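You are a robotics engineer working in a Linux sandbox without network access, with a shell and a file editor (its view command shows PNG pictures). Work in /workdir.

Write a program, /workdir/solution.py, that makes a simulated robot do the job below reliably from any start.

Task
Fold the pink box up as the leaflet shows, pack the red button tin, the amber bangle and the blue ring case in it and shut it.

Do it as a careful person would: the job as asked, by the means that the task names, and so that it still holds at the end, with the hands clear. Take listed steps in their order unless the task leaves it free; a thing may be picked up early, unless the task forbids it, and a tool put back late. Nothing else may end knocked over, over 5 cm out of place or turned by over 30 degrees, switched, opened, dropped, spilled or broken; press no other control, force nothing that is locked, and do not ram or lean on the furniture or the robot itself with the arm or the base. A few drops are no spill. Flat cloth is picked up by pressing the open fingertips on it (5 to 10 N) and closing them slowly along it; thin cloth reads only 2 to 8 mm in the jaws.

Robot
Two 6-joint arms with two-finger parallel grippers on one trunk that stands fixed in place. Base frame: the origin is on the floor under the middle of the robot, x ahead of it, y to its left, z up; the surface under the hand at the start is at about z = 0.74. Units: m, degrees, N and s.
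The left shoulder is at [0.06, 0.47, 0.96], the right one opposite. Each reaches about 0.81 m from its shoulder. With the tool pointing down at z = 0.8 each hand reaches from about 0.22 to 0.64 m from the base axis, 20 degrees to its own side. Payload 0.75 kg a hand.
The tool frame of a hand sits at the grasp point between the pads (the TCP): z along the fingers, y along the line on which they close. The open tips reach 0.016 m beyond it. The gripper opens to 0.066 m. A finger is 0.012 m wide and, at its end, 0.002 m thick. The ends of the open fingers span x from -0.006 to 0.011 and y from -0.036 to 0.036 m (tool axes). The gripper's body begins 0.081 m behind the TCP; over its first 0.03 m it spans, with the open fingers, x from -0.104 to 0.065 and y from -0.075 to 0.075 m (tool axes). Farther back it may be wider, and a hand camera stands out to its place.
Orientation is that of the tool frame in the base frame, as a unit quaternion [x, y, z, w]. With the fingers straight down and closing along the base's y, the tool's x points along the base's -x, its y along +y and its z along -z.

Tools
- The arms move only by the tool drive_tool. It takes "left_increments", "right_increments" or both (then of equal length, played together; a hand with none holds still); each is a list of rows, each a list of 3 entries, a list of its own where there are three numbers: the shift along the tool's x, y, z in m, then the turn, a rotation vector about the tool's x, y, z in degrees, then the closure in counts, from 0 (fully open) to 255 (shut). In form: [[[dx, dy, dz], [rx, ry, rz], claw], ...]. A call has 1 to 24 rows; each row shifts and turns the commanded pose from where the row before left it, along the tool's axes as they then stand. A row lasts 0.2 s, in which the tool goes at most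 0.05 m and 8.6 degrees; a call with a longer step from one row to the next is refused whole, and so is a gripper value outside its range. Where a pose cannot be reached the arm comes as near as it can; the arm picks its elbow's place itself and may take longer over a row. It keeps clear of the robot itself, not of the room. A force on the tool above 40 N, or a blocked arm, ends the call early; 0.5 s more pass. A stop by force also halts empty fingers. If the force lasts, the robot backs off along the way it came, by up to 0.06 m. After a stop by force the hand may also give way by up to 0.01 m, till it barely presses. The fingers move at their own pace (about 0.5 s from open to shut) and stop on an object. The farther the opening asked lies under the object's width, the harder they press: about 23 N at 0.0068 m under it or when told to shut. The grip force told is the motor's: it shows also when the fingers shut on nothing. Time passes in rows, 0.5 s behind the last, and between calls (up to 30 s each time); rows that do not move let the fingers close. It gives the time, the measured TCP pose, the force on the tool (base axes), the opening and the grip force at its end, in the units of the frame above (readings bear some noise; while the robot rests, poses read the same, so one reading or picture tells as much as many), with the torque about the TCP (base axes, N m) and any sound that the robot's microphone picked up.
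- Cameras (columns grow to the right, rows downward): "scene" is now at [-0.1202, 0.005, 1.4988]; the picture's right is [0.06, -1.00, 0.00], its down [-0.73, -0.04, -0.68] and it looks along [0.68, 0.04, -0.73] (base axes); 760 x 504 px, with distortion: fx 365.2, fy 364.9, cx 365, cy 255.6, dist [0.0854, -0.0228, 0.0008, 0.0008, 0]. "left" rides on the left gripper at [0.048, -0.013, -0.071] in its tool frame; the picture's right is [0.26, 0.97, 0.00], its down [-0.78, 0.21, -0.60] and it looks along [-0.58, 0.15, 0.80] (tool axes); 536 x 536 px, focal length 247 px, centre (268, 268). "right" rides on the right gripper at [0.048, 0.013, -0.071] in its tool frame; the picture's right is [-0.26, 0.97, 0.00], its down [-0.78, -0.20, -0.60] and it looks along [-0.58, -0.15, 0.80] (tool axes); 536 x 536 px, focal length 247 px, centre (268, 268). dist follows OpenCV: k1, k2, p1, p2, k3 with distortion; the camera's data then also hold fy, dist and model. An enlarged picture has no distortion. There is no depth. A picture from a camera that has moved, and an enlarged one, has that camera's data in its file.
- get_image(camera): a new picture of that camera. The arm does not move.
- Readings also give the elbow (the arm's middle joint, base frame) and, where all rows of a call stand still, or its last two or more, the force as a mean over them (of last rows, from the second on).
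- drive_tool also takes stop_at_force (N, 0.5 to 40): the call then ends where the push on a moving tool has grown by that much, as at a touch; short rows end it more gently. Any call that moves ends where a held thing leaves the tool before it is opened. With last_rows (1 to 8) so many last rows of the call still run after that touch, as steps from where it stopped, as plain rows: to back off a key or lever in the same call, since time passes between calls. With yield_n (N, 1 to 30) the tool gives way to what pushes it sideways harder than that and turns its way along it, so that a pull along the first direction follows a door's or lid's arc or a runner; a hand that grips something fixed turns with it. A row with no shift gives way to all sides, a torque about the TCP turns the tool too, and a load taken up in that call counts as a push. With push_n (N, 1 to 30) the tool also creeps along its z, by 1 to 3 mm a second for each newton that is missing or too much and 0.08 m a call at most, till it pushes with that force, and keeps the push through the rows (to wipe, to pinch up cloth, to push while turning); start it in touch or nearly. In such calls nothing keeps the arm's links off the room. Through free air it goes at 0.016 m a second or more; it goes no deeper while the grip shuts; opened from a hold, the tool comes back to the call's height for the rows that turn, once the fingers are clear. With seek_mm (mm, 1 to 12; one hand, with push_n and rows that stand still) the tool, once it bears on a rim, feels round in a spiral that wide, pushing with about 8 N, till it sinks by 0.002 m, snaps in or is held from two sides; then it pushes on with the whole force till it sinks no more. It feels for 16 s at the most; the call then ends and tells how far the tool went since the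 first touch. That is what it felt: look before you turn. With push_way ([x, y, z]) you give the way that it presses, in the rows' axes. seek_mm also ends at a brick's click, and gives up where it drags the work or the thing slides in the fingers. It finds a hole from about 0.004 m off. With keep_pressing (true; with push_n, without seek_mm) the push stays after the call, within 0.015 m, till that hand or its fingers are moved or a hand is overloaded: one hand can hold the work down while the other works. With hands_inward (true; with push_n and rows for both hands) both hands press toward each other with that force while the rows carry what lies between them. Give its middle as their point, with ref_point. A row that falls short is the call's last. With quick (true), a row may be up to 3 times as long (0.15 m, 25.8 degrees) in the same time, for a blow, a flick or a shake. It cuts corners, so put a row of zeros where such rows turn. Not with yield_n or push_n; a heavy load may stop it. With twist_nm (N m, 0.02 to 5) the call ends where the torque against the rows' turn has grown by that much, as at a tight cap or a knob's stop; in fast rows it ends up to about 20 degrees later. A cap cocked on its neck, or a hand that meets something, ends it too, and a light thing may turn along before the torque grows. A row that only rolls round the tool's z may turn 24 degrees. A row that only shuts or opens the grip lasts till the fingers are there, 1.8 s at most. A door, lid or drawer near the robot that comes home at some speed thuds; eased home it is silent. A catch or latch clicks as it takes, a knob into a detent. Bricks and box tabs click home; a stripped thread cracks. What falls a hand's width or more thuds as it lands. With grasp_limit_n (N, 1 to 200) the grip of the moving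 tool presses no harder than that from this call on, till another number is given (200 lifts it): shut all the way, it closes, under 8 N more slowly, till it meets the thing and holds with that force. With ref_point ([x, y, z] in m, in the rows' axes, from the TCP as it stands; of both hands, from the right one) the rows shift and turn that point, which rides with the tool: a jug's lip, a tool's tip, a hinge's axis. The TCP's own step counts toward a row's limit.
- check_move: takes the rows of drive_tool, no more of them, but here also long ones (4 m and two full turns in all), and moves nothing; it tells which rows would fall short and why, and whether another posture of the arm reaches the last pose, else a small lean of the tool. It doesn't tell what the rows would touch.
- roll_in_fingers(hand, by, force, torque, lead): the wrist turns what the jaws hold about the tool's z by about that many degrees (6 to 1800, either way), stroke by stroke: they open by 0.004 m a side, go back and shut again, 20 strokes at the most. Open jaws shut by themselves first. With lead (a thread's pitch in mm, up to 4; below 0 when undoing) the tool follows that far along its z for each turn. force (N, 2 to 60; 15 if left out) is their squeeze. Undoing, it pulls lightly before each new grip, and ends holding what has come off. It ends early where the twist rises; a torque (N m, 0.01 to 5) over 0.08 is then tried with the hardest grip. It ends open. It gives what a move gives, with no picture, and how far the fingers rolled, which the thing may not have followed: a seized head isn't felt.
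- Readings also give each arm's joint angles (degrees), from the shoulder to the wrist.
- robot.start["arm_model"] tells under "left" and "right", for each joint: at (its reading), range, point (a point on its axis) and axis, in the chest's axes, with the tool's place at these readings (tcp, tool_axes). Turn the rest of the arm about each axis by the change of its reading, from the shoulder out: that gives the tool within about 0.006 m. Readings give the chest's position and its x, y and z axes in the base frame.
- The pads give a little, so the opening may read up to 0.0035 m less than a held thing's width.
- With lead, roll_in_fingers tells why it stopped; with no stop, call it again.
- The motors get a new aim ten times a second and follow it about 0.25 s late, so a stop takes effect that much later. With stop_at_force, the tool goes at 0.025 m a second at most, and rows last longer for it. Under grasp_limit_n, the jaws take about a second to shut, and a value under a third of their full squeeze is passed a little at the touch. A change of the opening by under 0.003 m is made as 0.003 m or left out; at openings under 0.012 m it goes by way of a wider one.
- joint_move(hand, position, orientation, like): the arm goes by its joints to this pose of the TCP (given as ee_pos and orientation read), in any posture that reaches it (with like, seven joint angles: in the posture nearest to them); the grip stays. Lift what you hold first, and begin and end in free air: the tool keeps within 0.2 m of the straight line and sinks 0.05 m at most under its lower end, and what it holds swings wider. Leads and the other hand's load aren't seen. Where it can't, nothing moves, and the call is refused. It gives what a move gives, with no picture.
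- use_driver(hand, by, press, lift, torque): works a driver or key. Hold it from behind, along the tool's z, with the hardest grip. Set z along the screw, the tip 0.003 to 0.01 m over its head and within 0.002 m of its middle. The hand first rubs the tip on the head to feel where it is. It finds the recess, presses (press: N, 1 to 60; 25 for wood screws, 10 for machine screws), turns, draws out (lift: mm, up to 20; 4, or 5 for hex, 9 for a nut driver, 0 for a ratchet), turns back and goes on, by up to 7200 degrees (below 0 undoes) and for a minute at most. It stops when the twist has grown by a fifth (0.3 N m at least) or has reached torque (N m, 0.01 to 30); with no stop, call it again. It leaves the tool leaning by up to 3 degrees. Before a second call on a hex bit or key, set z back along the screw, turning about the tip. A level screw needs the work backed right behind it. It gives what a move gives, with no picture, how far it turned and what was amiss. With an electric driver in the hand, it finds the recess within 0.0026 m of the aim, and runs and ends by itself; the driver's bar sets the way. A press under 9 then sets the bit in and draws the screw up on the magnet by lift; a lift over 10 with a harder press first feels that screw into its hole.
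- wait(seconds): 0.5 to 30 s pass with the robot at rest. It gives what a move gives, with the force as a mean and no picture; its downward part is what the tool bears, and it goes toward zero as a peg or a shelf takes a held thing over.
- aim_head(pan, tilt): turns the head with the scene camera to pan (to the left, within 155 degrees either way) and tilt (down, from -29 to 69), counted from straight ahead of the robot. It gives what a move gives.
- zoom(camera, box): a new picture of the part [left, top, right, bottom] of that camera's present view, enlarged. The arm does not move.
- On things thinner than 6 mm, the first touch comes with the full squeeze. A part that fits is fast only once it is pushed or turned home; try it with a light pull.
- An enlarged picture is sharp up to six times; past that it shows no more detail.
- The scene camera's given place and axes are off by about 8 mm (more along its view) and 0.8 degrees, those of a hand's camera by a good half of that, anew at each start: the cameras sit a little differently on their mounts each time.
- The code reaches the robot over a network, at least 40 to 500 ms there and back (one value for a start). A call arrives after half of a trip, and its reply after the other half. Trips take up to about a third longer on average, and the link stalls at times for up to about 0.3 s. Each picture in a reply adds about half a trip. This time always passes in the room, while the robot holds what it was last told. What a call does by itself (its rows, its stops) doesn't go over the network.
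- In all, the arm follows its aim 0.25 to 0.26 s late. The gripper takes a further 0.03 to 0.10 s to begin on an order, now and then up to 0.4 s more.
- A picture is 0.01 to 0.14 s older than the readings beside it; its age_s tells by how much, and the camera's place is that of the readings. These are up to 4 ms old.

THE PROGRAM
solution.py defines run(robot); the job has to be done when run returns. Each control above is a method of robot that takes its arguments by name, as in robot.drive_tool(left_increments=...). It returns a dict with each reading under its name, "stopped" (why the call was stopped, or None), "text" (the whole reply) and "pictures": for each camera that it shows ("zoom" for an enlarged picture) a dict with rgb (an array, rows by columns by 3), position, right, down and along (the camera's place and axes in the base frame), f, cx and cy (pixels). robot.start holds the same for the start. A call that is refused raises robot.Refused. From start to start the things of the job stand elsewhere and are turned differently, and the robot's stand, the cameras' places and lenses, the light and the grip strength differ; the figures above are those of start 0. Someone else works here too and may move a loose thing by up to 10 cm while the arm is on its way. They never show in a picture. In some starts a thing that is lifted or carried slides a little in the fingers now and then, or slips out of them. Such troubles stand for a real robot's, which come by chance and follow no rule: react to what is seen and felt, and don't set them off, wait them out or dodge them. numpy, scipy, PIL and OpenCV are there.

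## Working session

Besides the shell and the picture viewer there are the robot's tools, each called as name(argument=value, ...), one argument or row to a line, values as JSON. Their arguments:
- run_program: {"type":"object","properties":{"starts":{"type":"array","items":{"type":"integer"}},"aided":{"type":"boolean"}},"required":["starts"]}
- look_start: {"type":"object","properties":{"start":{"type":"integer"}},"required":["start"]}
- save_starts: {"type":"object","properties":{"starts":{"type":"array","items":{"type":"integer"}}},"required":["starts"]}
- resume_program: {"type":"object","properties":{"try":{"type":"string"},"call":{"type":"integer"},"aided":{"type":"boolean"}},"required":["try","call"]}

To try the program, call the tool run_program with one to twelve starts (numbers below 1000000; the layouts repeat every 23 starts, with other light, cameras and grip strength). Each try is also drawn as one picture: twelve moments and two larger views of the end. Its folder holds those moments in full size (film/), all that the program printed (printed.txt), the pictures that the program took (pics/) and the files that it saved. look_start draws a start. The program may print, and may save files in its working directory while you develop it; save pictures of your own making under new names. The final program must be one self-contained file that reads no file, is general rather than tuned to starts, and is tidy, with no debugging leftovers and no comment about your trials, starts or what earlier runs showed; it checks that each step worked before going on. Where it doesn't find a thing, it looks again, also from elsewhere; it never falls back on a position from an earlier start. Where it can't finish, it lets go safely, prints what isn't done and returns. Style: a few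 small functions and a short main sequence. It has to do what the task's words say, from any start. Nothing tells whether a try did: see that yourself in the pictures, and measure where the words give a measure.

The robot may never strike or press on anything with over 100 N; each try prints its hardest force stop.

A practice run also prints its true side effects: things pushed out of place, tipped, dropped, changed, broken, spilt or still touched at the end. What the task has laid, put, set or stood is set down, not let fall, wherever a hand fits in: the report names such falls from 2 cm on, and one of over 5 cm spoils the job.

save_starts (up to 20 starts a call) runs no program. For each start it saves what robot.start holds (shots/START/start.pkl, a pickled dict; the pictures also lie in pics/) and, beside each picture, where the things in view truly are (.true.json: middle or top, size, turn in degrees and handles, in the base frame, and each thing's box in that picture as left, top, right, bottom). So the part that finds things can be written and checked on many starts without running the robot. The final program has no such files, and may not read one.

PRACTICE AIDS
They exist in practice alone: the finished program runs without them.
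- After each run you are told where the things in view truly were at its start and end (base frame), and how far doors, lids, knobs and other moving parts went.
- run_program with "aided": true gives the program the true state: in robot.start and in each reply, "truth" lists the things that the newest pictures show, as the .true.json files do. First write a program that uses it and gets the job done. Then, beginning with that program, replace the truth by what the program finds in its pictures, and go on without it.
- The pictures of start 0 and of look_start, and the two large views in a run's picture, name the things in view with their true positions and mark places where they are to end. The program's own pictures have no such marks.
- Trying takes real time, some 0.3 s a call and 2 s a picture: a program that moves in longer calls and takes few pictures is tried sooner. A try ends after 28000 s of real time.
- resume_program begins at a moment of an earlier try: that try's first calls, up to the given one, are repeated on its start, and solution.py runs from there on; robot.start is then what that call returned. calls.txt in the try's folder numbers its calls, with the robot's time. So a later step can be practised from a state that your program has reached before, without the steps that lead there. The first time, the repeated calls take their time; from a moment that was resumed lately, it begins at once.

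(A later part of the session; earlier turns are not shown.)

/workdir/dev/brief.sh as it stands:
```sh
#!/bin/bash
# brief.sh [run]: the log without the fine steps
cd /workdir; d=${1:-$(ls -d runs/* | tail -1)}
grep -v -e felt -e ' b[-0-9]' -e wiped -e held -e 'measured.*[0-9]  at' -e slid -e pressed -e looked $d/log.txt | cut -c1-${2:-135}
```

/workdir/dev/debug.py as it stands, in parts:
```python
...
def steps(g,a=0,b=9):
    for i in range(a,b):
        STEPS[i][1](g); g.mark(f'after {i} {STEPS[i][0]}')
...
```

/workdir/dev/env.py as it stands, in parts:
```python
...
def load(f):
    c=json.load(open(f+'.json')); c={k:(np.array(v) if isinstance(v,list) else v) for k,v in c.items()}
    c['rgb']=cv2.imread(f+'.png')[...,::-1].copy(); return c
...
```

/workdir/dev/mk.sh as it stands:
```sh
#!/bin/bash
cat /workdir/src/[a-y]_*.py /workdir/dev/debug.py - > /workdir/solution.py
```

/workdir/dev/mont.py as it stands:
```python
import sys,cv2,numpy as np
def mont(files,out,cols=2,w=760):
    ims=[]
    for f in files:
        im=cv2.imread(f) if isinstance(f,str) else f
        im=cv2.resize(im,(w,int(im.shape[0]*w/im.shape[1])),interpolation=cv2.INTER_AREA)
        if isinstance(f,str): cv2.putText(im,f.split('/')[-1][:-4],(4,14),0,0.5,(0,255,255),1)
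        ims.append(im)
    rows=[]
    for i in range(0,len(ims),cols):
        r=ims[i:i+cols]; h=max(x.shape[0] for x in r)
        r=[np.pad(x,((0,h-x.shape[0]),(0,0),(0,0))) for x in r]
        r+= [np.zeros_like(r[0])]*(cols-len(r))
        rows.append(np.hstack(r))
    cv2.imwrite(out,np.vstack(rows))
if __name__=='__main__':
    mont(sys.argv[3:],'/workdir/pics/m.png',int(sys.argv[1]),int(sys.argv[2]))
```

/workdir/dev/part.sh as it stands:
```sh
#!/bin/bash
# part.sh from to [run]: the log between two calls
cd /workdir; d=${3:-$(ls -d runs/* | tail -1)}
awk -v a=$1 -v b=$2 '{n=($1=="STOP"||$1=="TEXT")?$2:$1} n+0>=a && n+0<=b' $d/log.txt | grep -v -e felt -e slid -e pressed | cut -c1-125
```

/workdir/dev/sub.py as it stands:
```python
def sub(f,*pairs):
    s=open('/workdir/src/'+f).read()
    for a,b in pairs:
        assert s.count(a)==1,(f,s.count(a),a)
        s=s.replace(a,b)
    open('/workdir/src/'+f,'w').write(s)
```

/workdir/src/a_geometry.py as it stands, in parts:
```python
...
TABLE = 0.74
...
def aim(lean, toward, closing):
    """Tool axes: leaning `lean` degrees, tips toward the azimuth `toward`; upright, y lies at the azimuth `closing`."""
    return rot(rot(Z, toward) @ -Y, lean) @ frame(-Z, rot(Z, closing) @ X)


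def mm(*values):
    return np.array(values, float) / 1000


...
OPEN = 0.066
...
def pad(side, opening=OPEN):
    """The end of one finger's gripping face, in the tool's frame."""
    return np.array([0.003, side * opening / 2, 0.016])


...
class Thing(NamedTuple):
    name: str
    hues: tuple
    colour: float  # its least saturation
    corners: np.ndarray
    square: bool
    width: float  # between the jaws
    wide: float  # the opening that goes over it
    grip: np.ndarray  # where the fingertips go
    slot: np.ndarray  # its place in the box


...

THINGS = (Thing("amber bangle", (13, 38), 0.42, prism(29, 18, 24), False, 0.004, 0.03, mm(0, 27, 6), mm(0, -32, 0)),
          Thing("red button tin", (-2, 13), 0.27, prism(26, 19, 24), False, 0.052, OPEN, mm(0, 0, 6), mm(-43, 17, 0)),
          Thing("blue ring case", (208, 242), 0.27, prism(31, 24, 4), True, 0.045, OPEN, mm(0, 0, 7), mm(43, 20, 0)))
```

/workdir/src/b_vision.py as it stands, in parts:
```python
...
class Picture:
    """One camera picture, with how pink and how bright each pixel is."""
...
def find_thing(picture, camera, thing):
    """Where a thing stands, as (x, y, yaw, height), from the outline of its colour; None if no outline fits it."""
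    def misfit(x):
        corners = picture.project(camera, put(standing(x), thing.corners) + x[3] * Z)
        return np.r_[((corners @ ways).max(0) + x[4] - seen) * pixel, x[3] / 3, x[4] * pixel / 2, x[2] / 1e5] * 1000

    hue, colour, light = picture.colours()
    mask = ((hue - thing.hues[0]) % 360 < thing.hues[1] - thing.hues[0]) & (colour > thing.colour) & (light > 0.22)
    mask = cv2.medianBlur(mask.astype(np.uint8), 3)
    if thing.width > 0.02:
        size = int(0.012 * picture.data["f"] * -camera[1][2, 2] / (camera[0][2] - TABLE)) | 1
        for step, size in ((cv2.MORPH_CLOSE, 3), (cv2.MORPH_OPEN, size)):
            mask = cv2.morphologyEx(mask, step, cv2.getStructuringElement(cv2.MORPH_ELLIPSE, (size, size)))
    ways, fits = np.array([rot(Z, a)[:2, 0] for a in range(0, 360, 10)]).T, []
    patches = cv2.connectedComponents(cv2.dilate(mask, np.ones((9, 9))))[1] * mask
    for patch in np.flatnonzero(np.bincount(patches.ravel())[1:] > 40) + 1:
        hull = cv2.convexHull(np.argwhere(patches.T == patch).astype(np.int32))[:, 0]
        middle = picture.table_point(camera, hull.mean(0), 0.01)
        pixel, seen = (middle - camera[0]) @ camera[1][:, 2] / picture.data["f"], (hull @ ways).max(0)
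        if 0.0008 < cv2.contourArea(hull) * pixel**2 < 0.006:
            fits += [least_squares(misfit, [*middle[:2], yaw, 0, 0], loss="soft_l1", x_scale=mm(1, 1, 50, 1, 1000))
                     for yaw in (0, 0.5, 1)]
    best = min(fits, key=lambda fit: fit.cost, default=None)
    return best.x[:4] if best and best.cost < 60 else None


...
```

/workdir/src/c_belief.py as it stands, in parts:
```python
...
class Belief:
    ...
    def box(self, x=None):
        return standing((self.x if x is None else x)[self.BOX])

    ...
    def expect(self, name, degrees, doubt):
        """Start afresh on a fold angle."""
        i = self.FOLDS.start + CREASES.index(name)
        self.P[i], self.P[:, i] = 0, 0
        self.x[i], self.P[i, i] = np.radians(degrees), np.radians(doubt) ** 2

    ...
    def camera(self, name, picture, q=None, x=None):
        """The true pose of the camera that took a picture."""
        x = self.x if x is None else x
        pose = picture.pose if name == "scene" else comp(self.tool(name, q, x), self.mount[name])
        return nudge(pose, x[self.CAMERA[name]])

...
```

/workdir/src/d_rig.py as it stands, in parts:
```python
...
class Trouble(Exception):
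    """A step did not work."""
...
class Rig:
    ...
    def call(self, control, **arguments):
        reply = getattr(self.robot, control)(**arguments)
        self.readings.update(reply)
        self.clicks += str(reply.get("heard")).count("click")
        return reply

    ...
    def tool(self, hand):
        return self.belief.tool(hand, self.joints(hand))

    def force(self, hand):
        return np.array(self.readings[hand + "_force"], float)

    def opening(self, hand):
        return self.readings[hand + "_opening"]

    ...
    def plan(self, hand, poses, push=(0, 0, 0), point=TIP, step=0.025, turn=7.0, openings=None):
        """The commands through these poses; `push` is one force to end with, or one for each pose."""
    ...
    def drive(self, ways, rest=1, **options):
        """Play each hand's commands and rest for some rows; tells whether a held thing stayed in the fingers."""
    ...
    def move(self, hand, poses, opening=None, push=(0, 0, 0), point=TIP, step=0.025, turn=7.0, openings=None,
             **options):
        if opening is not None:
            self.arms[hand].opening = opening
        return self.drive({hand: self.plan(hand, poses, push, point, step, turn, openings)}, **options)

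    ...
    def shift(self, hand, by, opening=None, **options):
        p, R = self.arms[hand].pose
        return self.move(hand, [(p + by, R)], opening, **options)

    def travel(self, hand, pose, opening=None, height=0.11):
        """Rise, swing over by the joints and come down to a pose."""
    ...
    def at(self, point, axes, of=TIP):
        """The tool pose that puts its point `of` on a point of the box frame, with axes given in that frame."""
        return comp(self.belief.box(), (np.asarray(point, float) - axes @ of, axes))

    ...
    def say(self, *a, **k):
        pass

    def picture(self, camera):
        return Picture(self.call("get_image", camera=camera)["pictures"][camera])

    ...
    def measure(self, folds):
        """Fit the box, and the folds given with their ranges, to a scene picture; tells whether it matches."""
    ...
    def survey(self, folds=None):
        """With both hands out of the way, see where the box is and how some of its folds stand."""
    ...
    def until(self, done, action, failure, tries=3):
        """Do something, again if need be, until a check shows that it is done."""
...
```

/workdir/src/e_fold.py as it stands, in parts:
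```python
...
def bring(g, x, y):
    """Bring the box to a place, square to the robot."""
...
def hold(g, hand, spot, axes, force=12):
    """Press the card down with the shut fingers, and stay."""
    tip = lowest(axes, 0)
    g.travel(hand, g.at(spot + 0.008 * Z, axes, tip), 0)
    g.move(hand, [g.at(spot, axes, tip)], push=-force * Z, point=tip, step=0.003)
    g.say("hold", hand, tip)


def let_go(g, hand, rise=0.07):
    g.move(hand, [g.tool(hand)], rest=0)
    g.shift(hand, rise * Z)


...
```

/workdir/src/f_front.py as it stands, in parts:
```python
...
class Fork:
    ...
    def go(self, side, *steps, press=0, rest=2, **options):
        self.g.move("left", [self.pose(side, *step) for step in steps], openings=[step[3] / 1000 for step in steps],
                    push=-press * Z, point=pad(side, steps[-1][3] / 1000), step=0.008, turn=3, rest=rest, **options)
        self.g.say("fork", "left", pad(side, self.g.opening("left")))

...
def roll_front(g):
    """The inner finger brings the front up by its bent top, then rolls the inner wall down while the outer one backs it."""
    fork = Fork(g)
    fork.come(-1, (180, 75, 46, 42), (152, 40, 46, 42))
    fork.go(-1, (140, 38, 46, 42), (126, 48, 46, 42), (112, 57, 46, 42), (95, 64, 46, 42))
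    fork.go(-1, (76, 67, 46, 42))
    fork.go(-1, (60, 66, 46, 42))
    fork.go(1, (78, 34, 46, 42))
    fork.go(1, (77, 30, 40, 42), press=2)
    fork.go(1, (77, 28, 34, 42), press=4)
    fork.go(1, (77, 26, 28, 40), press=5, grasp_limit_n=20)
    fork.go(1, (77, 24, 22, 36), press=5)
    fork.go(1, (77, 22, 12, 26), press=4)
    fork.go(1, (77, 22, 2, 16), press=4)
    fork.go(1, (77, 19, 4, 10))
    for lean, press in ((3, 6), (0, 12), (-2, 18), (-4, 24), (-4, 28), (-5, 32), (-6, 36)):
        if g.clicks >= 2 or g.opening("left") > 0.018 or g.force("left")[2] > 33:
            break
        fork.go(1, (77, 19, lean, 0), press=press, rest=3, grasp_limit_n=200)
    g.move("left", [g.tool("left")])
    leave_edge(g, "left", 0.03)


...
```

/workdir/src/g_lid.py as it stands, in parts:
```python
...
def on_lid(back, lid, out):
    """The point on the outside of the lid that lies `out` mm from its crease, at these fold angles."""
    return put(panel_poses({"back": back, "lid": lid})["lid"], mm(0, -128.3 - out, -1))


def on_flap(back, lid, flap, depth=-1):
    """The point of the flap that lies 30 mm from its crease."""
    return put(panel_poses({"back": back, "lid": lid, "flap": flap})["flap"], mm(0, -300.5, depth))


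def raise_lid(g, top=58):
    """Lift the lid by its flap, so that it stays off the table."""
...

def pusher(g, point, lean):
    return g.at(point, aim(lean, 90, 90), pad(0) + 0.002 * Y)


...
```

```bash
cd /workdir && python3 - <<'E'
import sys; sys.path.insert(0,'dev')
from sub import sub
sub('a_geometry.py',
("    colour: float  # its least saturation\n","    colour: float  # its least saturation\n    fringe: float  # thinner patches of its colour are the edges of other things\n"),
('(13, 38), 0.42, prism','(13, 38), 0.42, 0, prism'),
('(-2, 13), 0.27, prism','(-2, 13), 0.27, 0.012, prism'),
('(208, 242), 0.27, prism','(208, 242), 0.27, 0.003, prism'))
sub('b_vision.py',
("""    if thing.width > 0.02:
        size = int(0.012 * picture.data["f"] * -camera[1][2, 2] / (camera[0][2] - TABLE)) | 1
        for step, size in ((cv2.MORPH_CLOSE, 3), (cv2.MORPH_OPEN, size)):
            mask = cv2.morphologyEx(mask, step, cv2.getStructuringElement(cv2.MORPH_ELLIPSE, (size, size)))
""","""    fringe = int(thing.fringe * picture.data["f"] * abs(camera[1][2, 2]) / (camera[0][2] - TABLE)) | 1
    for step, size in ((cv2.MORPH_CLOSE, fringe // 2 | 1), (cv2.MORPH_OPEN, fringe)):
        mask = cv2.morphologyEx(mask, step, cv2.getStructuringElement(cv2.MORPH_ELLIPSE, (size, size)))
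"""))
E
cat dev/t10.py; cat > dev/t13.py <<'E'
exec(open('dev/env.py').read())
for f in ('885_zoom','884_zoom','890_left','888_left'):
    p=Picture(load('runs/083_start0/pics/'+f)); print(f,[None if (r:=find_thing(p,p.pose,t)) is None else (r*[1000,1000,57,1000]).round() for t in THINGS])
E
python3 dev/t13.py; python3 dev/t10.py | tail -40
```

```text
exec(open('/workdir/dev/env.py').read())
for s in range(12):
  for cam in('scene','left'):
    p=Picture(load(f'shots/{s}/pics/000_{cam}')); T={t['name']:t for t in json.load(open(f'shots/{s}/pics/000_{cam}.true.json'))['things']}
    o=f'{s} {cam[0]}'
    if cam=='scene':
        t0=time.time(); x=find_card(p,p.pose,{},np.array([0.38,-0.1])); b=T['pink box']; o+=f" box {((x[:2]-b['centre'][:2])*1000).round()} {(np.degrees(x[2])-b['yaw'])%360-180:.0f} {time.time()-t0:.1f}s"
    else:
      for th in THINGS:
        x=find_thing(p,p.pose,th); t=T.get(th.name)
        o+=f" | {'-' if x is None else ((x[:2]-t['centre'][:2])*1000).round() if t else x} {'' if x is None else round(x[3]*1000)} {'' if x is None or not t or 'case' not in th.name else round((np.degrees(x[2])-t['yaw']+45)%90-45)}"
    print(o)
885_zoom [array([361.,  -5.,   0.,  -0.]), array([321.,  43.,  38.,  -0.]), array([361., 222.,  22.,  -1.])]
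884_zoom [array([361.,  -5.,  33.,  -0.]), array([320.,  43.,  12.,  -0.]), None]
890_left [array([351., -12.,   1.,  -0.]), array([307.,  36.,   4.,  -1.]), array([347., 213.,  24.,  -0.])]
888_left [None, None, array([359., 213.,  22.,  -1.])]
0 s box [  9. -11.] -1 0.7s
0 l | [ -7. -15.] 0  | [ -3. -17.] 0  | [ -5. -15.] -2 -5
1 s box [ 4. -1.] -1 0.7s
1 l | -   | [16. 15.] -1  | [15.  9.] -1 -3
2 s box [12. -2.] -2 0.7s
2 l | [-8.  6.] 0  | -   | [-3. 12.] -2 -2
3 s box [-20.   9.] -1 0.7s
3 l | -   | [-17. -16.] 0  | [-19. -19.] -2 1
4 s box [ 0. -8.] 1 0.6s
4 l | [20. -0.] 0  | [14.  4.] 0  | [12.  6.] -1 2
5 s box [  8. -12.] -1 0.7s
5 l | [-19.  -6.] 0  | [-14. -11.] 0  | [-11.  -3.] -2 -1
6 s box [20. -8.] 6 0.7s
6 l | -   | [  2. -22.] 0  | [  0. -19.] -1 -3
7 s box [-11.   4.] 0 0.6s
7 l | [-8. -9.] 0  | [-4. -6.] 0  | [-3. -4.] -5 -1
8 s box [-11.   2.] -1 0.7s
8 l | [ -6. -17.] 0  | [ -6. -17.] 0  | -  
9 s box [ -3. -11.] 0 0.7s
9 l | [6. 6.] -1  | [7. 3.] 0  | [15.  5.] -2 -16
10 s box [-2. 10.] -2 0.6s
10 l | [13.  5.] 0  | [0. 5.] -4  | [7. 6.] -3 0
11 s box [14.  9.] 0 0.7s
11 l | [ 5. -2.] 0  | -   | [  4. -12.] -2 3
```

```bash
cd /workdir && cp runs/083_start0/state_771.pkl dev/state.pkl && dev/mk.sh <<'E'
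def main(g):
    steps(g,7,9)
E
```

```text
(no output)
```

resume_program(
  try="083_start0",
  call=771,
  aided=true,
)

```text
start 0: the program ran to its end; ended at 2018 s after 123 calls; force stops 0; side effects: none; picture: runs/084_start0/film.png
truly, at the start (base frame, m): pink box middle [0.363, -0.201, 0.741], turned -179.0 degrees; red button tin middle [0.335, 0.09, 0.749], turned -156.0 degrees; pink box inside top [0.363, -0.202, 0.742], turned -179.0 degrees; amber bangle middle [0.491, 0.152, 0.749], turned -136.0 degrees; blue ring case middle [0.355, 0.227, 0.752], turned 24.0 degrees; pink box front wall middle [0.362, -0.099, 0.741], turned to -0.0 degrees (shut 90.0, open 0.0); pink box wall top middle [0.361, -0.069, 0.741], turned to -0.0 degrees (shut 90.0, open 0.0); pink box right front ear middle [0.249, -0.1, 0.741], turned to -0.0 degrees (shut 90.0, open 0.0); pink box inner wall middle [0.361, -0.041, 0.741], turned to -0.0 degrees (shut 90.0, open 0.0); pink box right side middle [0.251, -0.202, 0.741], turned to -0.0 degrees (shut 90.0, open 0.0); pink box left front ear middle [0.474, -0.097, 0.741], turned to -0.0 degrees (shut 90.0, open 0.0); pink box left side middle [0.476, -0.199, 0.741], turned to -0.0 degrees (shut 90.0, open 0.0); pink box back wall middle [0.365, -0.303, 0.741], turned to -0.0 degrees (shut 90.0, open 0.0); pink box right back ear middle [0.253, -0.304, 0.741], turned to 0.0 degrees (shut 90.0, open 0.0); pink box left back ear middle [0.477, -0.3, 0.741], turned to 0.0 degrees (shut 90.0, open 0.0); pink box lid middle [0.366, -0.4, 0.741], turned to 0.0 degrees (shut 90.0, open 0.0)
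truly, at the end (base frame, m): pink box middle [0.367, -0.059, 0.741], turned 180.0 degrees; red button tin middle [0.322, -0.038, 0.752], turned -155.0 degrees; pink box inside top [0.367, -0.06, 0.742], turned 180.0 degrees; amber bangle middle [0.367, -0.087, 0.751], turned -170.0 degrees; blue ring case middle [0.407, -0.032, 0.755], turned 0.0 degrees; small folded orange t-shirt middle [0.34, 0.385, 0.771], turned -89.0 degrees; small folded blue t-shirt middle [0.343, 0.389, 0.75], turned -91.0 degrees; pink box lid flap middle [0.367, -0.191, 0.932], turned to 42.4 degrees (shut 90.0, open 0.0); pink box right lid wing middle [0.283, -0.17, 0.85], turned to 84.3 degrees (shut 90.0, open 0.0); pink box lid middle [0.367, -0.19, 0.843], turned to 42.4 degrees (shut 90.0, open 0.0); pink box left lid wing middle [0.448, -0.171, 0.85], turned to 93.9 degrees (shut 90.0, open 0.0); pink box back wall middle [0.367, -0.156, 0.757], turned to 37.0 degrees (shut 90.0, open 0.0); pink box right back ear middle [0.309, -0.133, 0.768], turned to 87.6 degrees (shut 90.0, open 0.0); pink box wall top middle [0.367, 0.014, 0.794], turned to 82.6 degrees (shut 90.0, open 0.0); pink box right front ear middle [0.31, 0.014, 0.768], turned to 89.6 degrees (shut 90.0, open 0.0); pink box left back ear middle [0.425, -0.133, 0.768], turned to 88.4 degrees (shut 90.0, open 0.0)
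truly, parts that move: pink box front wall turns from 90 (shut) to 0 (open) degrees: -0 at the start, -0 to 90.5 on the way, 89.5 at the end; pink box wall top turns from 90 (shut) to 0 (open) degrees: -0 at the start, -0 to 82.6 on the way, 82.6 at the end; pink box right front ear turns from 90 (shut) to 0 (open) degrees: -0 at the start, -0 to 90.4 on the way, 89.6 at the end; pink box inner wall turns from 90 (shut) to 0 (open) degrees: -0 at the start, -0 to 96.7 on the way, 96.5 at the end; pink box right side turns from 90 (shut) to 0 (open) degrees: -0 at the start, -0 to 89.6 on the way, 89.5 at the end; pink box left front ear turns from 90 (shut) to 0 (open) degrees: -0 at the start, -0 to -0 on the way, -0 at the end; pink box left side turns from 90 (shut) to 0 (open) degrees: -0 at the start, -0 to 89.1 on the way, 89.1 at the end; pink box back wall turns from 90 (shut) to 0 (open) degrees: -0 at the start, -0.2 to 90.5 on the way, 37 at the end
```

```bash
cd /workdir && dev/brief.sh | head -110
```

```text
785 spotted amber bangle [477 192   2   0] err[-4. -1.] -38 tilt0  box[3 0 1]-1 
787 over amber bangle [478 193  21   0] err[-3. -0.] -19 tilt0  box[3 0 1]-1 
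791 picked  l [111.9 186.8   5.8] F[-2. -0.  4.] op4/24  box[3 0 1]-1 
793 set     l [-1.7 -5.1  8. ] F[-0.  1.  7.] op4/23  box[3 0 1]-1 
798 spotted amber bangle [354  -1   3   0] err[1. 0.] -7 tilt0  box[2 0 1]-1 
800 spotted red button tin [518 290  29   0] err[-5. -2.] 5 tilt0  box[3 0 1]-1 
802 over red button tin [521 291  -9   0] err[-2. -1.] -33 tilt0  box[3 0 1]-1 
805 picked  l [166.4 262.7   4.5] F[ 1. -1.  5.] op50/16  box[3 0 1]-1 
807 set     l [-45.1  17.4   7. ] F[-2.  3.  4.] op50/17  box[3 0 1]-1 
812 spotted red button tin [312  52  27   0] err[ 3. -0.] 3 tilt0  box[2 0 1]-0 
814 spotted blue ring case [352 226  22  -1] err[-3. -1.] -2 tilt0  box[2 0 1]-0 
816 over blue ring case [354 227  25  -1] err[-1.  0.] 1 tilt0  box[2 0 1]-0 
819 picked  l [  1.5 195.2   6.4] F[ 1.  0. 10.] op44/18  box[2 0 1]-0 
821 set     l [42.1 22.1  8.1] F[-1.  2.  5.] op44/18  box[2 0 1]-0 
826 spotted blue ring case [397  59  -3  -1] err[3. 0.] -2 tilt0  box[3 0 1]-0 
828 spotted amber bangle [354   6   4   0] err[1. 0.] -5 tilt0  box[3 0 1]-0 
830 spotted red button tin [313  55  30   0] err[ 3. -0.] 5 tilt0  box[3 0 1]-0 
832 spotted blue ring case [397  59  -3  -1] err[3. 0.] -2 tilt0  box[3 0 1]-0 
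== mark after 7 packing call 832 t 1878.4
833 measured 471 0.92 0.000 <lid 0/0> <back -0/-0> at[351  38   0]  box[3 0 1]-0 
848 hold    l [-2.6 71.6 54.5] F[-4.  4. 21.] op0/18  box[ 2 -1  1]0 
852 raised  r [  -0.4 -168.2  195.1] F[-4. -2. -2.] op2/14 nBE=87 lid=12 flap=47 box[ 3 -1  2]0 1
859 lid     r [  3.  -72.3 102.9] F[-2. -2.  1.] op0/18 back=90 nBE=90 fBE=90 lid=7.6 flap=54 box[ 3 -2  1]0 
860 lid     r [  5.6 -59.5 101.6] F[-2. -3.  2.] op0/18 lid=20 box[ 3 -2  1]0 
861 lid     r [  4.9 -44.1 100.9] F[-3. -5.  1.] op0/18 lid=34 box[ 3 -2  2]0 
862 lid     r [  4.8 -28.5 101.3] F[-2. -3.  1.] op0/18 lid=45 nW=86 box[ 3 -2  2]0 
863 lid     r [  3.6 -10.2  99.5] F[-2. -3.  2.] op0/18 lid=55 box[ 3 -2  1]0 
866 measured 239 0.85 0.000 <lid 55/54> at[361 -37   1]  box[ 3 -1  1]0 
867 lid     r [ 2.5 -7.  96.3] F[-2. -4.  2.] op0/18 lid=57 box[3 0 1]0 
868 tucked  l [  4.6  56.9 100.7] F[-3.  4.  1.] op0/19 back=86 lid=65 flap=88 box[ 5 -4  1]-1 
869 measured 163 0.84 0.008 <lid 59/65> at[363 -40   0]  box[ 3 -1  1]0 
870 tucked  l [ 4.4 54.4 95.7] F[-2.  4.  2.] op0/18 lid=68 box[ 5 -8  1]-1 
871 both    l [ 1.3 59.3 56.3] F[0. 1. 2.] op0/18 back=87 lid=83 flap=66 box[  3 -20   1]0 
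873 lid     r [ 1.8  6.1 65.4] F[-2. -2.  1.] op0/18 back=89 lid=85 flap=54 box[  3 -20   1]0 
874 lid     r [ 2.   9.  58.1] F[-4. -5.  8.] op0/18 back=90 lid=87 flap=24 box[  4 -20   1]0 
880 measured 373 0.89 0.000 <lid 41/42> <back 38/37> at[365 -58   0] back=37 nBE=88 lid=42 nW=84 flap=42 box[ 2 -1  1]-0 
886 TROUBLE the box is not to be seen as it should be  box[ 7 -3  1]0 
887 measured 363 0.89 0.000 <lid 40/42> <back 38/37> at[364 -58   0]  box[ 3 -1  1]-0 
893 TROUBLE the box is not to be seen as it should be  box[ 7 -3  1]0 
894 measured 358 0.89 0.000 <lid 41/42> <back 38/37> at[364 -58   0]  box[ 3 -1  1]-0 
Traceback (most recent call last):
  File "solution.py", line 1541, in run
    try: main(g)
         ~~~~^^^
  File "solution.py", line 1545, in main
    steps(g,7,9)
    ~~~~~^^^^^^^
  File "solution.py", line 1538, in steps
    STEPS[i][1](g); g.mark(f'after {i} {STEPS[i][0]}')
    ~~~~~~~~~~~^^^
  File "solution.py", line 1316, in shut_box
    g.until(shut, close, "the lid does not stay shut")
    ~~~~~~~^^^^^^^^^^^^^^^^^^^^^^^^^^^^^^^^^^^^^^^^^^^
  File "solution.py", line 823, in until
    raise Trouble(failure)
<run_path>.Trouble: the lid does not stay shut

== mark end call 894 t 2000.6
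```

```bash
cd /workdir && cut -c1-150 runs/062*/log.txt | head -40; for r in 059 060 061; do echo $r; grep -e tucked -e both runs/${r}*/log.txt | cut -c1-130; done; ls runs/084_start0/film runs/084_start0/pics | tail -32
```

```text
710 lid     r [  5.7  -7.8 102.6] F[-2. -4.  2.] op0/26 nBE=90 lid=55 fW=88 box[-2 -1  2]1 1
714 lid     r [  4.8  -4.6 100.2] F[-1. -3.  2.] op0/25  box[-3  5  1]0 
714 see      box[-3  5  1]0 
715 ready   l [  3.5  73.6 143.1] F[-0. -1. -2.] op0/26  box[-4  2  1]0 
717 tucked  l [  6.9  56.7 103.3] F[-2.  4.  0.] op0/26 lid=55 flap=104 box[-3  1  1]0 
717 see      box[-3  1  1]0 
719 tucked  l [  8.5  53.  103.1] F[-2.  4.  1.] op0/26 flap=111 box[-4  1  1]0 
719 see      box[-4  1  1]0 
721 both    l [ 6.6 59.6 75.2] F[0. 1. 1.] op0/26 lid=68 flap=114 box[-3 -1  1]0 
721 both    r [ 5.4  1.7 85.2] F[-2. -3.  2.] op0/26  box[-3 -1  1]0 
723 both    l [ 8.  61.3 61.5] F[-0.  2.  2.] op0/26 lid=74 flap=112 box[-3 -1  1]0 
723 both    r [ 5.3  4.2 77.2] F[-2. -2.  2.] op0/26  box[-3 -1  1]0 
== mark ajar call 723 t 1644.8
726 lid     r [ 4.5  7.5 69.7] F[-2. -2.  3.] op0/26 back=88 lid=82 flap=94 box[-3  2  1]0 
728 lid     r [ 4.7  8.6 59.3] F[-2. -2.  2.] op0/26 lid=89 flap=90 box[-3  2  1]0 
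730 lid     r [ 2.7  6.7 52.6] F[1. 1. 2.] op0/25 lid=93 flap=86 box[-3  2  1]0 
== mark shut call 730 t 1652.8
734 end     lid=95 flap=85 box[-4  2  1]0 
736 end      box[-4  2  1]0 
{'near': 90.0, 'near back ear': 89.5, 'inner': 97.6, 'top': 81.5, 'near front ear': 89.6, 'back': 87.8, 'near wing': 88.1, 'front': 89.5, 'far front e
738 end      box[-4  2  1]0 
{'near': 90.0, 'near back ear': 89.5, 'inner': 97.6, 'top': 81.5, 'near front ear': 89.6, 'back': 87.8, 'near wing': 88.1, 'front': 89.5, 'far front e
740 end      box[-4  2  1]0 
{'near': 90.0, 'near back ear': 89.5, 'inner': 97.6, 'top': 81.5, 'near front ear': 89.6, 'back': 87.8, 'near wing': 88.1, 'front': 89.5, 'far front e
== mark end call 740 t 1759.8
059
060
722 tucked  l [  8.3  52.  106.2] F[-1.  4.  1.] op0/25 flap=123 box[-3  6  1]0 
724 both    l [ 6.  58.  79.3] F[-0.  1. -0.] op0/26 back=90 lid=66 flap=126 box[-3  6  1]0 
724 both    r [ 5.4  2.5 87. ] F[-2. -2.  3.] op0/25  box[-3  6  1]0 
726 both    l [ 6.2 60.2 64.9] F[1. 0. 0.] op0/26 back=88 lid=74 flap=125 box[-3  6  1]0 
726 both    r [ 5.1  5.1 79. ] F[-1. -2.  3.] op0/26  box[-3  6  1]0 
061
717 tucked  l [  7.2  56.  107.2] F[-1.  4.  1.] op0/26 lid=56 flap=99 box[-3 -1  1]-1 
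719 both    l [ 5.8 61.5 80.8] F[0. 1. 2.] op0/25 lid=69 box[-2 -4  1]0 
719 both    r [ 4.9  1.5 84.9] F[-2. -2.  2.] op0/26  box[-2 -4  1]0 
721 both    l [ 8.3 65.2 65.1] F[0. 3. 3.] op0/26 lid=71 flap=97 box[-1 -4  1]0 
721 both    r [ 7.   4.7 81.9] F[-4. -7.  8.] op0/26  box[-1 -4  1]0 
945_zoom.json
945_zoom.png
956_zoom.json
956_zoom.png
957_zoom.json
957_zoom.png
958_zoom.json
958_zoom.png
959_zoom.json
959_zoom.png
960_zoom.json
960_zoom.png
961_zoom.json
961_zoom.png
962_zoom.json
962_zoom.png
963_zoom.json
963_zoom.png
964_zoom.json
964_zoom.png
965_zoom.json
965_zoom.png
966_zoom.json
966_zoom.png
967_zoom.json
967_zoom.png
968_zoom.json
968_zoom.png
969_zoom.json
969_zoom.png
970_zoom.json
970_zoom.png
```

```bash
cd /workdir && tail -n +8 runs/060*/log.txt | cut -c1-150 | head -14; grep -h -m3 flap= runs/060*/log.txt runs/061*/log.txt | cut -c1-130; python3 dev/mont.py 2 700 $(ls runs/084_start0/pics/*zoom.png | awk -F/ '$4+0>=935 && $4+0<=956')
```

```text
== mark ajar call 726 t 1646.4
729 lid     r [ 4.4  7.7 69.6] F[-1. -1.  3.] op0/26 back=89 lid=80 flap=96 box[-3  7  1]0 
731 lid     r [ 3.6  8.7 59.5] F[-3. -2.  2.] op0/26 lid=87 flap=93 box[-3  7  1]0 
733 lid     r [-0.1  4.9 51.9] F[0. 0. 1.] op0/26 lid=93 flap=89 box[-3  6  1]0 
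736 end     back=76 lid=54 fW=87 fBE=89 box[-3 10  1]0 
738 end     back=75 box[-3 10  1]0 
== mark end call 738 t 1679.7
722 tucked  l [  8.3  52.  106.2] F[-1.  4.  1.] op0/25 flap=123 box[-3  6  1]0 
724 both    l [ 6.  58.  79.3] F[-0.  1. -0.] op0/26 back=90 lid=66 flap=126 box[-3  6  1]0 
726 both    l [ 6.2 60.2 64.9] F[1. 0. 0.] op0/26 back=88 lid=74 flap=125 box[-3  6  1]0 
699 raised  r [   2.8 -171.7  204.7] F[-4. -3. -1.] op2/18 lid=11 flap=27 box[-2  0  4]1 2
704 left    front=90 flap=59 box[-3 -1  1]1 
708 lid     r [  4.1 -70.7 103.7] F[-2. -2.  2.] op0/25 back=90 lid=8.7 flap=60 fBE=90 box[-3 -1  2]1 
```

View /workdir/pics/m.png

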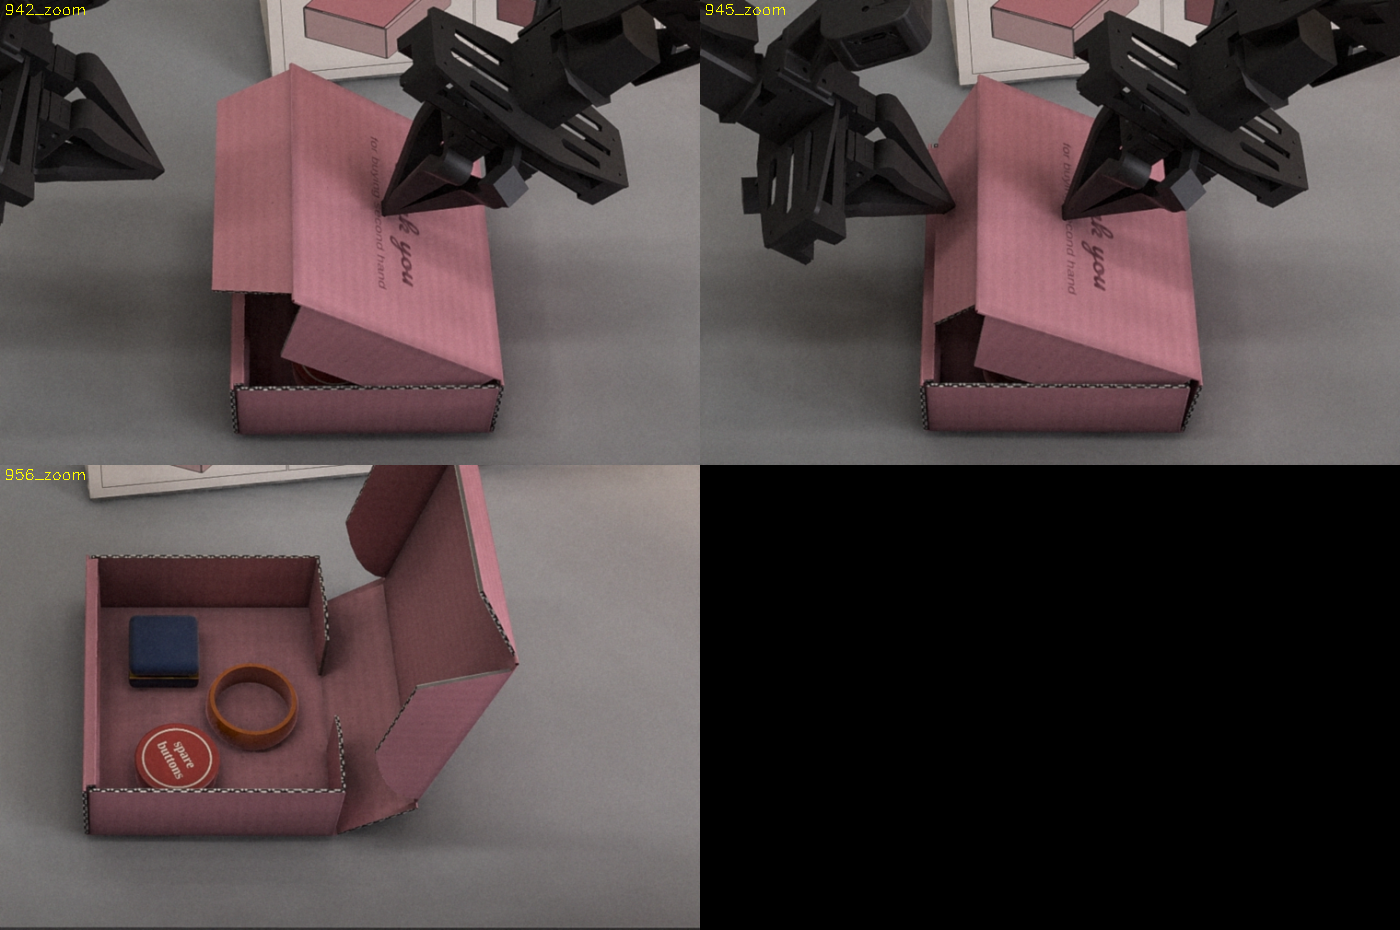

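```bash
cd /workdir && python3 - <<'E'
s=open('src/g_lid.py').read()
a=s.index("def pusher(")
s=s[:a]+'''def pusher(g, point, lean, opening=0):
    return g.at(point, aim(lean, 90, 90), pad(1, opening))


def straddle(g, lid, gap=0):
    """The open right hand with one fingertip on the lid and the other `gap` mm behind the back wall's top."""
    slope = np.radians(90 - lid)
    lean = 90 - lid + np.degrees(np.arcsin((13 * np.cos(slope) - gap * np.sin(slope)) / 66))
    return g.at(mm(0, -76.7 - gap, 41.6), aim(lean, 90, 90), pad(-1))


def push_lid(g, *poses, **options):
    g.move("right", poses, step=0.012, turn=3, rest=2, **options)
    g.say("lid", "right", pad(1, g.opening("right")))
    if np.linalg.norm(g.force("right")) > 16:
        raise Trouble("the lid jams")


def swing_lid(g):
    """Get under the lid and push it up and over until its wings are in the box."""
    g.travel("right", pusher(g, mm(0, -310, 14), 42), 0, height=0.2)
    push_lid(g, *(pusher(g, *step) for step in ((mm(0, -260, 14), 42), (mm(0, -225, 34), 47), (mm(0, -185, 75), 54),
                                                (on_lid(62, 0, 106), 55), (on_lid(76, 0, 96), 52))))
    push_lid(g, pusher(g, on_lid(84, 4, 70), 48, OPEN), pusher(g, on_lid(90, 10, 52), 47, OPEN), openings=[OPEN, OPEN])
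    for lid, out, lean in ((25, 54, 48), (38, 57, 46), (48, 58, 44)):
        push_lid(g, pusher(g, on_lid(90, lid, out), lean, OPEN))
    push_lid(g, straddle(g, 57, -1.5))
    g.belief.expect("back", 90, 1)
    g.belief.expect("lid", 56, 3)


def tuck_flap(g, flap=114):
    """The left fingertip bends the flap in and takes it behind the front wall while the lid comes down."""
    def tucker(lid, flap):
        return g.at(on_flap(90, lid, flap), aim(46, -90, 0))

    g.move("left", [g.tool("left")], rest=0)
    g.move("left", [g.at(mm(0, 110, 80), aim(46, -90, 0)), g.at(mm(0, 115, 135), aim(46, -90, 0))])
    g.measure({"lid": (40, 76), "flap": (30, 90)})
    lid = g.belief.angles["lid"]
    g.move("left", [tucker(lid - 1, angle) for angle in np.linspace(35, flap, 6)], step=0.008, rest=2)
    g.say("tucked", "left")
    lids = np.linspace(lid, 77, 7)[1:]
    g.drive({"left": g.plan("left", [tucker(angle, flap) for angle in lids]),
             "right": g.plan("right", [straddle(g, angle) for angle in lids])}, rest=2)
    g.say("both", "left")
    g.shift("left", mm(0, 50, 25))
    push_lid(g, straddle(g, 84))
    push_lid(g, straddle(g, 92))
    g.call("wait", seconds=8)
    g.say("shut")
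    g.shift("right", mm(0, -15, 30))
    g.shift("right", 0.13 * Z)
    for name, angle in (("back", 88), ("lid", 92), ("flap", 87)):
        g.belief.expect(name, angle, 1)


def shut_box(g):
    def close():
        bring(g, 0.36, -0.04)
        hold(g, "left", mm(0, 70.5, 54.5), aim(46, -90, 0), 16)
        if g.belief.angles["back"] < 20:
            raise_lid(g)
        swing_lid(g)
        tuck_flap(g)

    def shut():
        angles = g.survey({"lid": (0, 100), "back": (0, 92), "flap": (30, 95)})
        return angles["back"] + angles["lid"] > 174

    g.until(shut, close, "the lid does not stay shut")
'''
open('src/g_lid.py','w').write(s)
E
cp runs/084_start0/state_832.pkl dev/state.pkl && dev/mk.sh <<'E'
def main(g):
    steps(g,8,9); g.call('wait',seconds=30); g.survey({"lid": (0, 100), "back": (0, 92), "flap": (30, 95)})
E
```

```text
(no output)
```

resume_program(
  try="084_start0",
  call=832,
  aided=true,
)

```text
start 0: the program ran to its end; ended at 2036 s after 48 calls; force stops 0; side effects: none; picture: runs/085_start0/film.png
truly, at the start (base frame, m): pink box middle [0.363, -0.201, 0.741], turned -179.0 degrees; red button tin middle [0.335, 0.09, 0.749], turned -156.0 degrees; pink box inside top [0.363, -0.202, 0.742], turned -179.0 degrees; amber bangle middle [0.491, 0.152, 0.749], turned -136.0 degrees; blue ring case middle [0.355, 0.227, 0.752], turned 24.0 degrees; pink box front wall middle [0.362, -0.099, 0.741], turned to -0.0 degrees (shut 90.0, open 0.0); pink box wall top middle [0.361, -0.069, 0.741], turned to -0.0 degrees (shut 90.0, open 0.0); pink box right front ear middle [0.249, -0.1, 0.741], turned to -0.0 degrees (shut 90.0, open 0.0); pink box inner wall middle [0.361, -0.041, 0.741], turned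 to -0.0 degrees (shut 90.0, open 0.0); pink box right side middle [0.251, -0.202, 0.741], turned to -0.0 degrees (shut 90.0, open 0.0); pink box left front ear middle [0.474, -0.097, 0.741], turned to -0.0 degrees (shut 90.0, open 0.0); pink box left side middle [0.476, -0.199, 0.741], turned to -0.0 degrees (shut 90.0, open 0.0); pink box back wall middle [0.365, -0.303, 0.741], turned to -0.0 degrees (shut 90.0, open 0.0); pink box right back ear middle [0.253, -0.304, 0.741], turned to 0.0 degrees (shut 90.0, open 0.0); pink box left back ear middle [0.477, -0.3, 0.741], turned to 0.0 degrees (shut 90.0, open 0.0); pink box lid middle [0.366, -0.4, 0.741], turned to 0.0 degrees (shut 90.0, open 0.0)
truly, at the end (base frame, m): pink box middle [0.367, -0.036, 0.741], turned 179.0 degrees; red button tin middle [0.323, -0.019, 0.752], turned -156.0 degrees; blue ring case middle [0.407, -0.015, 0.755], turned -2.0 degrees; small folded orange t-shirt middle [0.34, 0.385, 0.771], turned -89.0 degrees; small folded blue t-shirt middle [0.343, 0.389, 0.75], turned -91.0 degrees; pink box wall top middle [0.368, 0.037, 0.794], turned to 82.6 degrees (shut 90.0, open 0.0); pink box right front ear middle [0.311, 0.037, 0.768], turned to 89.6 degrees (shut 90.0, open 0.0); pink box front wall middle [0.368, 0.039, 0.768], turned to 89.5 degrees (shut 90.0, open 0.0); pink box right back ear middle [0.308, -0.108, 0.768], turned to 89.8 degrees (shut 90.0, open 0.0); pink box inner wall middle [0.368, 0.033, 0.769], turned to 96.5 degrees (shut 90.0, open 0.0); pink box lid flap middle [0.368, 0.031, 0.771], turned to 90.2 degrees (shut 90.0, open 0.0); pink box back wall middle [0.366, -0.112, 0.768], turned to 90.2 degrees (shut 90.0, open 0.0)
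truly, parts that move: pink box front wall turns from 90 (shut) to 0 (open) degrees: -0 at the start, -0 to 90.5 on the way, 89.5 at the end; pink box wall top turns from 90 (shut) to 0 (open) degrees: -0 at the start, -0 to 82.6 on the way, 82.6 at the end; pink box right front ear turns from 90 (shut) to 0 (open) degrees: -0 at the start, -0 to 90.1 on the way, 89.6 at the end; pink box inner wall turns from 90 (shut) to 0 (open) degrees: -0 at the start, -0 to 96.7 on the way, 96.5 at the end; pink box right side turns from 90 (shut) to 0 (open) degrees: -0 at the start, -0 to 89.4 on the way, 89.4 at the end; pink box left front ear turns from 90 (shut) to 0 (open) degrees: -0 at the start, -0 to -0 on the way, -0 at the end; pink box left side turns from 90 (shut) to 0 (open) degrees: -0 at the start, -0 to 89.2 on the way, 89.2 at the end; pink box back wall turns from 90 (shut) to 0 (open) degrees: -0 at the start, -0.2 to 90.5 on the way, 90.2 at the end
```

```bash
cd /workdir && dev/part.sh 840 1000 | head -60
```

```text
846 measured 479 0.92 0.000  at[363 -39   0]  box[ 3 -1  1]-0 
848 hold    l [-2.6 72.  54.3] F[-3.  2. 19.] op0/18  box[ 3 -1  1]-0 
852 raised  r [  -0.8 -169.1  195.3] F[-3. -3. -3.] op2/14 nBE=87 lid=11 flap=48 box[ 3 -2  3]-0 1
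859 lid     r [   1.9 -115.3  145.3] F[-2. -2.  1.] op0/18 back=70 lid=8.8 flap=54 box[ 4 -2  1]-0 
860 lid     r [  2.2 -70.8 105.2] F[-2. -3.  1.] op66/0 back=90 nBE=90 fBE=90 box[ 4 -2  1]-0 
861 lid     r [  4.3 -58.1 103.5] F[-2. -3.  2.] op66/0 lid=22 box[ 4 -2  1]-0 
862 lid     r [  5.3 -47.2  98.7] F[-2. -4.  1.] op66/0 lid=34 box[ 4 -2  1]-0 
863 lid     r [  5.2 -38.6  93.5] F[-2. -4.  2.] op65/0 lid=44 nW=86 box[ 4 -2  2]-0 
864 lid     r [  4.4 -31.   87.2] F[-2. -4.  1.] op66/0 lid=53 box[ 4 -2  1]-0 
867 measured 269 0.88 0.000 <lid 54/53> <flap 52/54> at[363 -38  -1]  box[3 0 1]1 
868 tucked  l [  7.6  50.1 111. ] F[-1.  5.  1.] op0/18 lid=55 flap=109 box[5 0 1]-0 
869 both    l [ 3.1 60.5 54.8] F[0. 2. 2.] op0/18 lid=73 flap=116 box[5 0 1]-0 
871 lid     r [  2.6 -15.2  63.4] F[-3. -3.  2.] op66/0 lid=80 flap=97 box[4 2 1]-0 
872 lid     r [  2.1 -13.5  53.8] F[-2. -3.  2.] op66/0 lid=89 flap=91 box[4 2 1]-0 
873 shut     box[4 2 1]-0 
878 measured 313 0.94 0.000 <lid 96/90> <back 89/90> <flap 80/90> at[364 -35  -1]  box[ 3 -1  1]-0 
880 measured 335 0.94 0.000 <lid 90/90> <back 89/90> <flap 86/90> at[364 -35  -1]  box[ 3 -1  1]-0 
```

```bash
cd /workdir && dev/part.sh 405 501 runs/072_start0 | sed 's/ box.*//' | cut -c1-110
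```

```text
405 measured 336 0.94 0.000 <front 11/11> <top 54/49> at[ 325 -112    0] 
406 measured 338 0.94 0.000 <front 12/11> <top 54/49> <inner -0/5> at[ 325 -112    0] 
408 hold    r [  0.3 -50.5   0.4] F[-4. -5. 20.] op0/17 
413 fork    l [ 5.8 95.6 64.9] F[-1.  3.  2.] op42/0 front=52 top=63
414 fork    l [ 5.7 75.7 68.3] F[-2.  2.  2.] op42/0 front=68
415 fork    l [ 6.1 59.7 67.4] F[-2.  3.  2.] op42/0 front=79
416 fork    l [ 5.7 78.1 34.9] F[-2.  3.  2.] op42/0 front=87 fFE=92
417 fork    l [ 5.3 77.7 30.4] F[-2.  2.  3.] op42/1 front=89 top=75 nFE=92 inner=12 fFE=94 far=87
418 fork    l [ 5.5 78.5 27.3] F[-0.  2.  3.] op42/1 top=85 nFE=94 far=89
419 fork    l [ 4.7 78.8 23.7] F[2. 1. 4.] op40/1 top=99 inner=14 near=90 fFE=93 far=90
420 fork    l [ 3.9 77.7 23.5] F[-1.  3.  5.] op36/1 top=100 inner=22
421 fork    l [ 3.1 76.  22.7] F[-1.  2.  4.] op26/2 inner=44
422 fork    l [ 2.5 75.4 23.4] F[0. 0. 4.] op18/5 inner=60
423 fork    l [ 2.6 75.5 23.3] F[ 5. -8.  0.] op16/16 top=97 inner=65
424 fork    l [ 1.4 76.4 23.6] F[  4. -10.  10.] op16/16 
425 fork    l [ 1.2 76.7 24.4] F[ 1. -6. 12.] op16/17 
426 fork    l [ 1.2 76.9 24.8] F[ 2. -4. 18.] op16/17 
427 fork    l [ 1.1 77.2 24.5] F[ 3. -5. 21.] op16/17 
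428 fork    l [ 1.1 77.2 24.5] F[ 1. -4. 28.] op16/18 
429 fork    l [ 1.  77.3 24.5] F[ 1. -3. 28.] op16/17 
430 fork    l [ 1.  77.6 24.5] F[ 1. -2. 32.] op17/18 
438 measured 357 0.94 0.000 <front 52/52> <top 69/58> <inner 31/41> at[ 325 -110    1] front=52 top=58 nFE=88 
440 hold    r [ -0.3 -50.5   0.3] F[-0.  0. 15.] op0/18 
446 fork    l [ 2.6 92.5 66.2] F[-2.  2.  1.] op42/0 
447 fork    l [ 2.8 73.9 68.1] F[-2.  2.  1.] op42/0 front=54
448 fork    l [ 4.8 59.3 67. ] F[-2.  4.  1.] op42/0 front=70
449 fork    l [ 5.1 77.4 35. ] F[-2.  4.  2.] op42/1 front=87
450 fork    l [ 4.6 78.6 28.5] F[-2.  3.  2.] op42/0 front=84
451 fork    l [ 3.1 78.5 25.6] F[-2.  2.  2.] op42/0 top=62 inner=48
452 fork    l [ 2.3 80.4 22.5] F[-1.  4.  2.] op40/0 front=86 top=70 inner=54 far=88
453 fork    l [ 1.1 80.2 19.2] F[-1.  2.  3.] op37/0 top=78 inner=57
454 fork    l [ 0.1 77.2 19.3] F[-1.  3.  3.] op26/0 top=86 inner=65
455 fork    l [-0.1 75.6 19.8] F[-2.  2.  2.] op17/2 top=91 inner=72
456 fork    l [-0.1 75.4 19.6] F[ 2. -7. -5.] op14/13 top=83 inner=85
457 fork    l [-1.5 76.6 19.8] F[  4. -11.   7.] op13/23 top=81 inner=88
458 fork    l [-1.7 76.8 20.7] F[ 3. -5.  9.] op13/23 
459 fork    l [-1.9 77.1 20.8] F[ 1. -2. 16.] op13/24 
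460 fork    l [-1.8 77.3 20.3] F[-1. -2. 20.] op13/23 
461 fork    l [-1.8 77.3 20.3] F[ 1. -5. 27.] op13/23 
462 fork    l [-1.8 77.6 20.2] F[-1.  1. 28.] op13/23 
463 fork    l [-1.8 77.5 20.1] F[-1.  0. 36.] op13/23 
471 measured 361 0.93 0.000 <front 91/90> <top 90/71> <inner 8/107> at[ 325 -109    1] top=71 inner=107
473 hold    r [ -0.4 -51.    0.4] F[-4. -5. 18.] op0/18 
478 fork    l [ 2.6 93.2 68.6] F[-2.  2.  1.] op42/0 
479 fork    l [ 2.6 74.4 70.2] F[-2.  2.  1.] op42/0 
480 fork    l [ 2.5 58.  69.4] F[-2.  3.  1.] op42/0 
481 fork    l [ 2.3 77.  37.3] F[-1.  3.  1.] op42/0 
482 fork    l [ 1.7 76.8 30.2] F[-2.  2.  1.] op42/0 
483 fork    l [-0.4 79.1 24.7] F[-2.  2.  0.] op42/0 
484 fork    l [-0.7 80.1 20.3] F[-1.  2.  1.] op39/0 
485 fork    l [-0.6 80.8 18. ] F[-2.  3.  1.] op36/0 
486 fork    l [ 0.4 79.7 17.5] F[-2.  4.  1.] op26/0 
487 fork    l [ 0.6 79.8 16.5] F[-3.  5. -0.] op16/0 
488 fork    l [ 0.1 76.7 17.3] F[ 4. -6. -2.] op10/0 
489 fork    l [-0.3 77.7 16.2] F[ 2. -6.  7.] op8/10 
490 fork    l [-0.4 78.  16.3] F[ 0. -1.  8.] op8/9 
491 fork    l [-0.6 78.4 14.9] F[ 1. -3. 12.] op8/10 
492 fork    l [-2.  78.3  9.4] F[ 3. -7. 14.] op7/20 top=81 inner=100
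   TEXT 493 heard: click, click
493 fork    l [-1.9 78.3  9.2] F[  5. -11.  20.] op7/20 top=83 inner=98
501 measured 382 0.94 0.000 <fBE 86/86> <nBE 84/85> at[ 329 -106    1] 
```

```bash
cd /workdir && python3 - <<'E'
import sys; sys.path.insert(0,'dev')
from sub import sub
sub('f_front.py',
("""    fork.go(1, (77, 19, 4, 10))
""","""    for _ in range(5):
        fork.go(1, (77, 17, 4, 0), rest=3, grasp_limit_n=200)
        if g.opening("left") < 0.0105:
            break
        g.call("wait", seconds=5)
        fork.go(1, (78, 17, 4, 24))
        fork.go(1, (77, 11, 4, 24))
        fork.go(1, (77, 11, 8, 0), rest=3)
"""))
E
cp runs/072_start0/state_405.pkl dev/state.pkl && dev/mk.sh <<'E'
def main(g):
    g.clicks=0
    hold(g, "right", mm(0, -46, 2), aim(35, 90, 90), 15); roll_front(g); let_go(g,'right'); g.survey()
E
```

```text
(no output)
```

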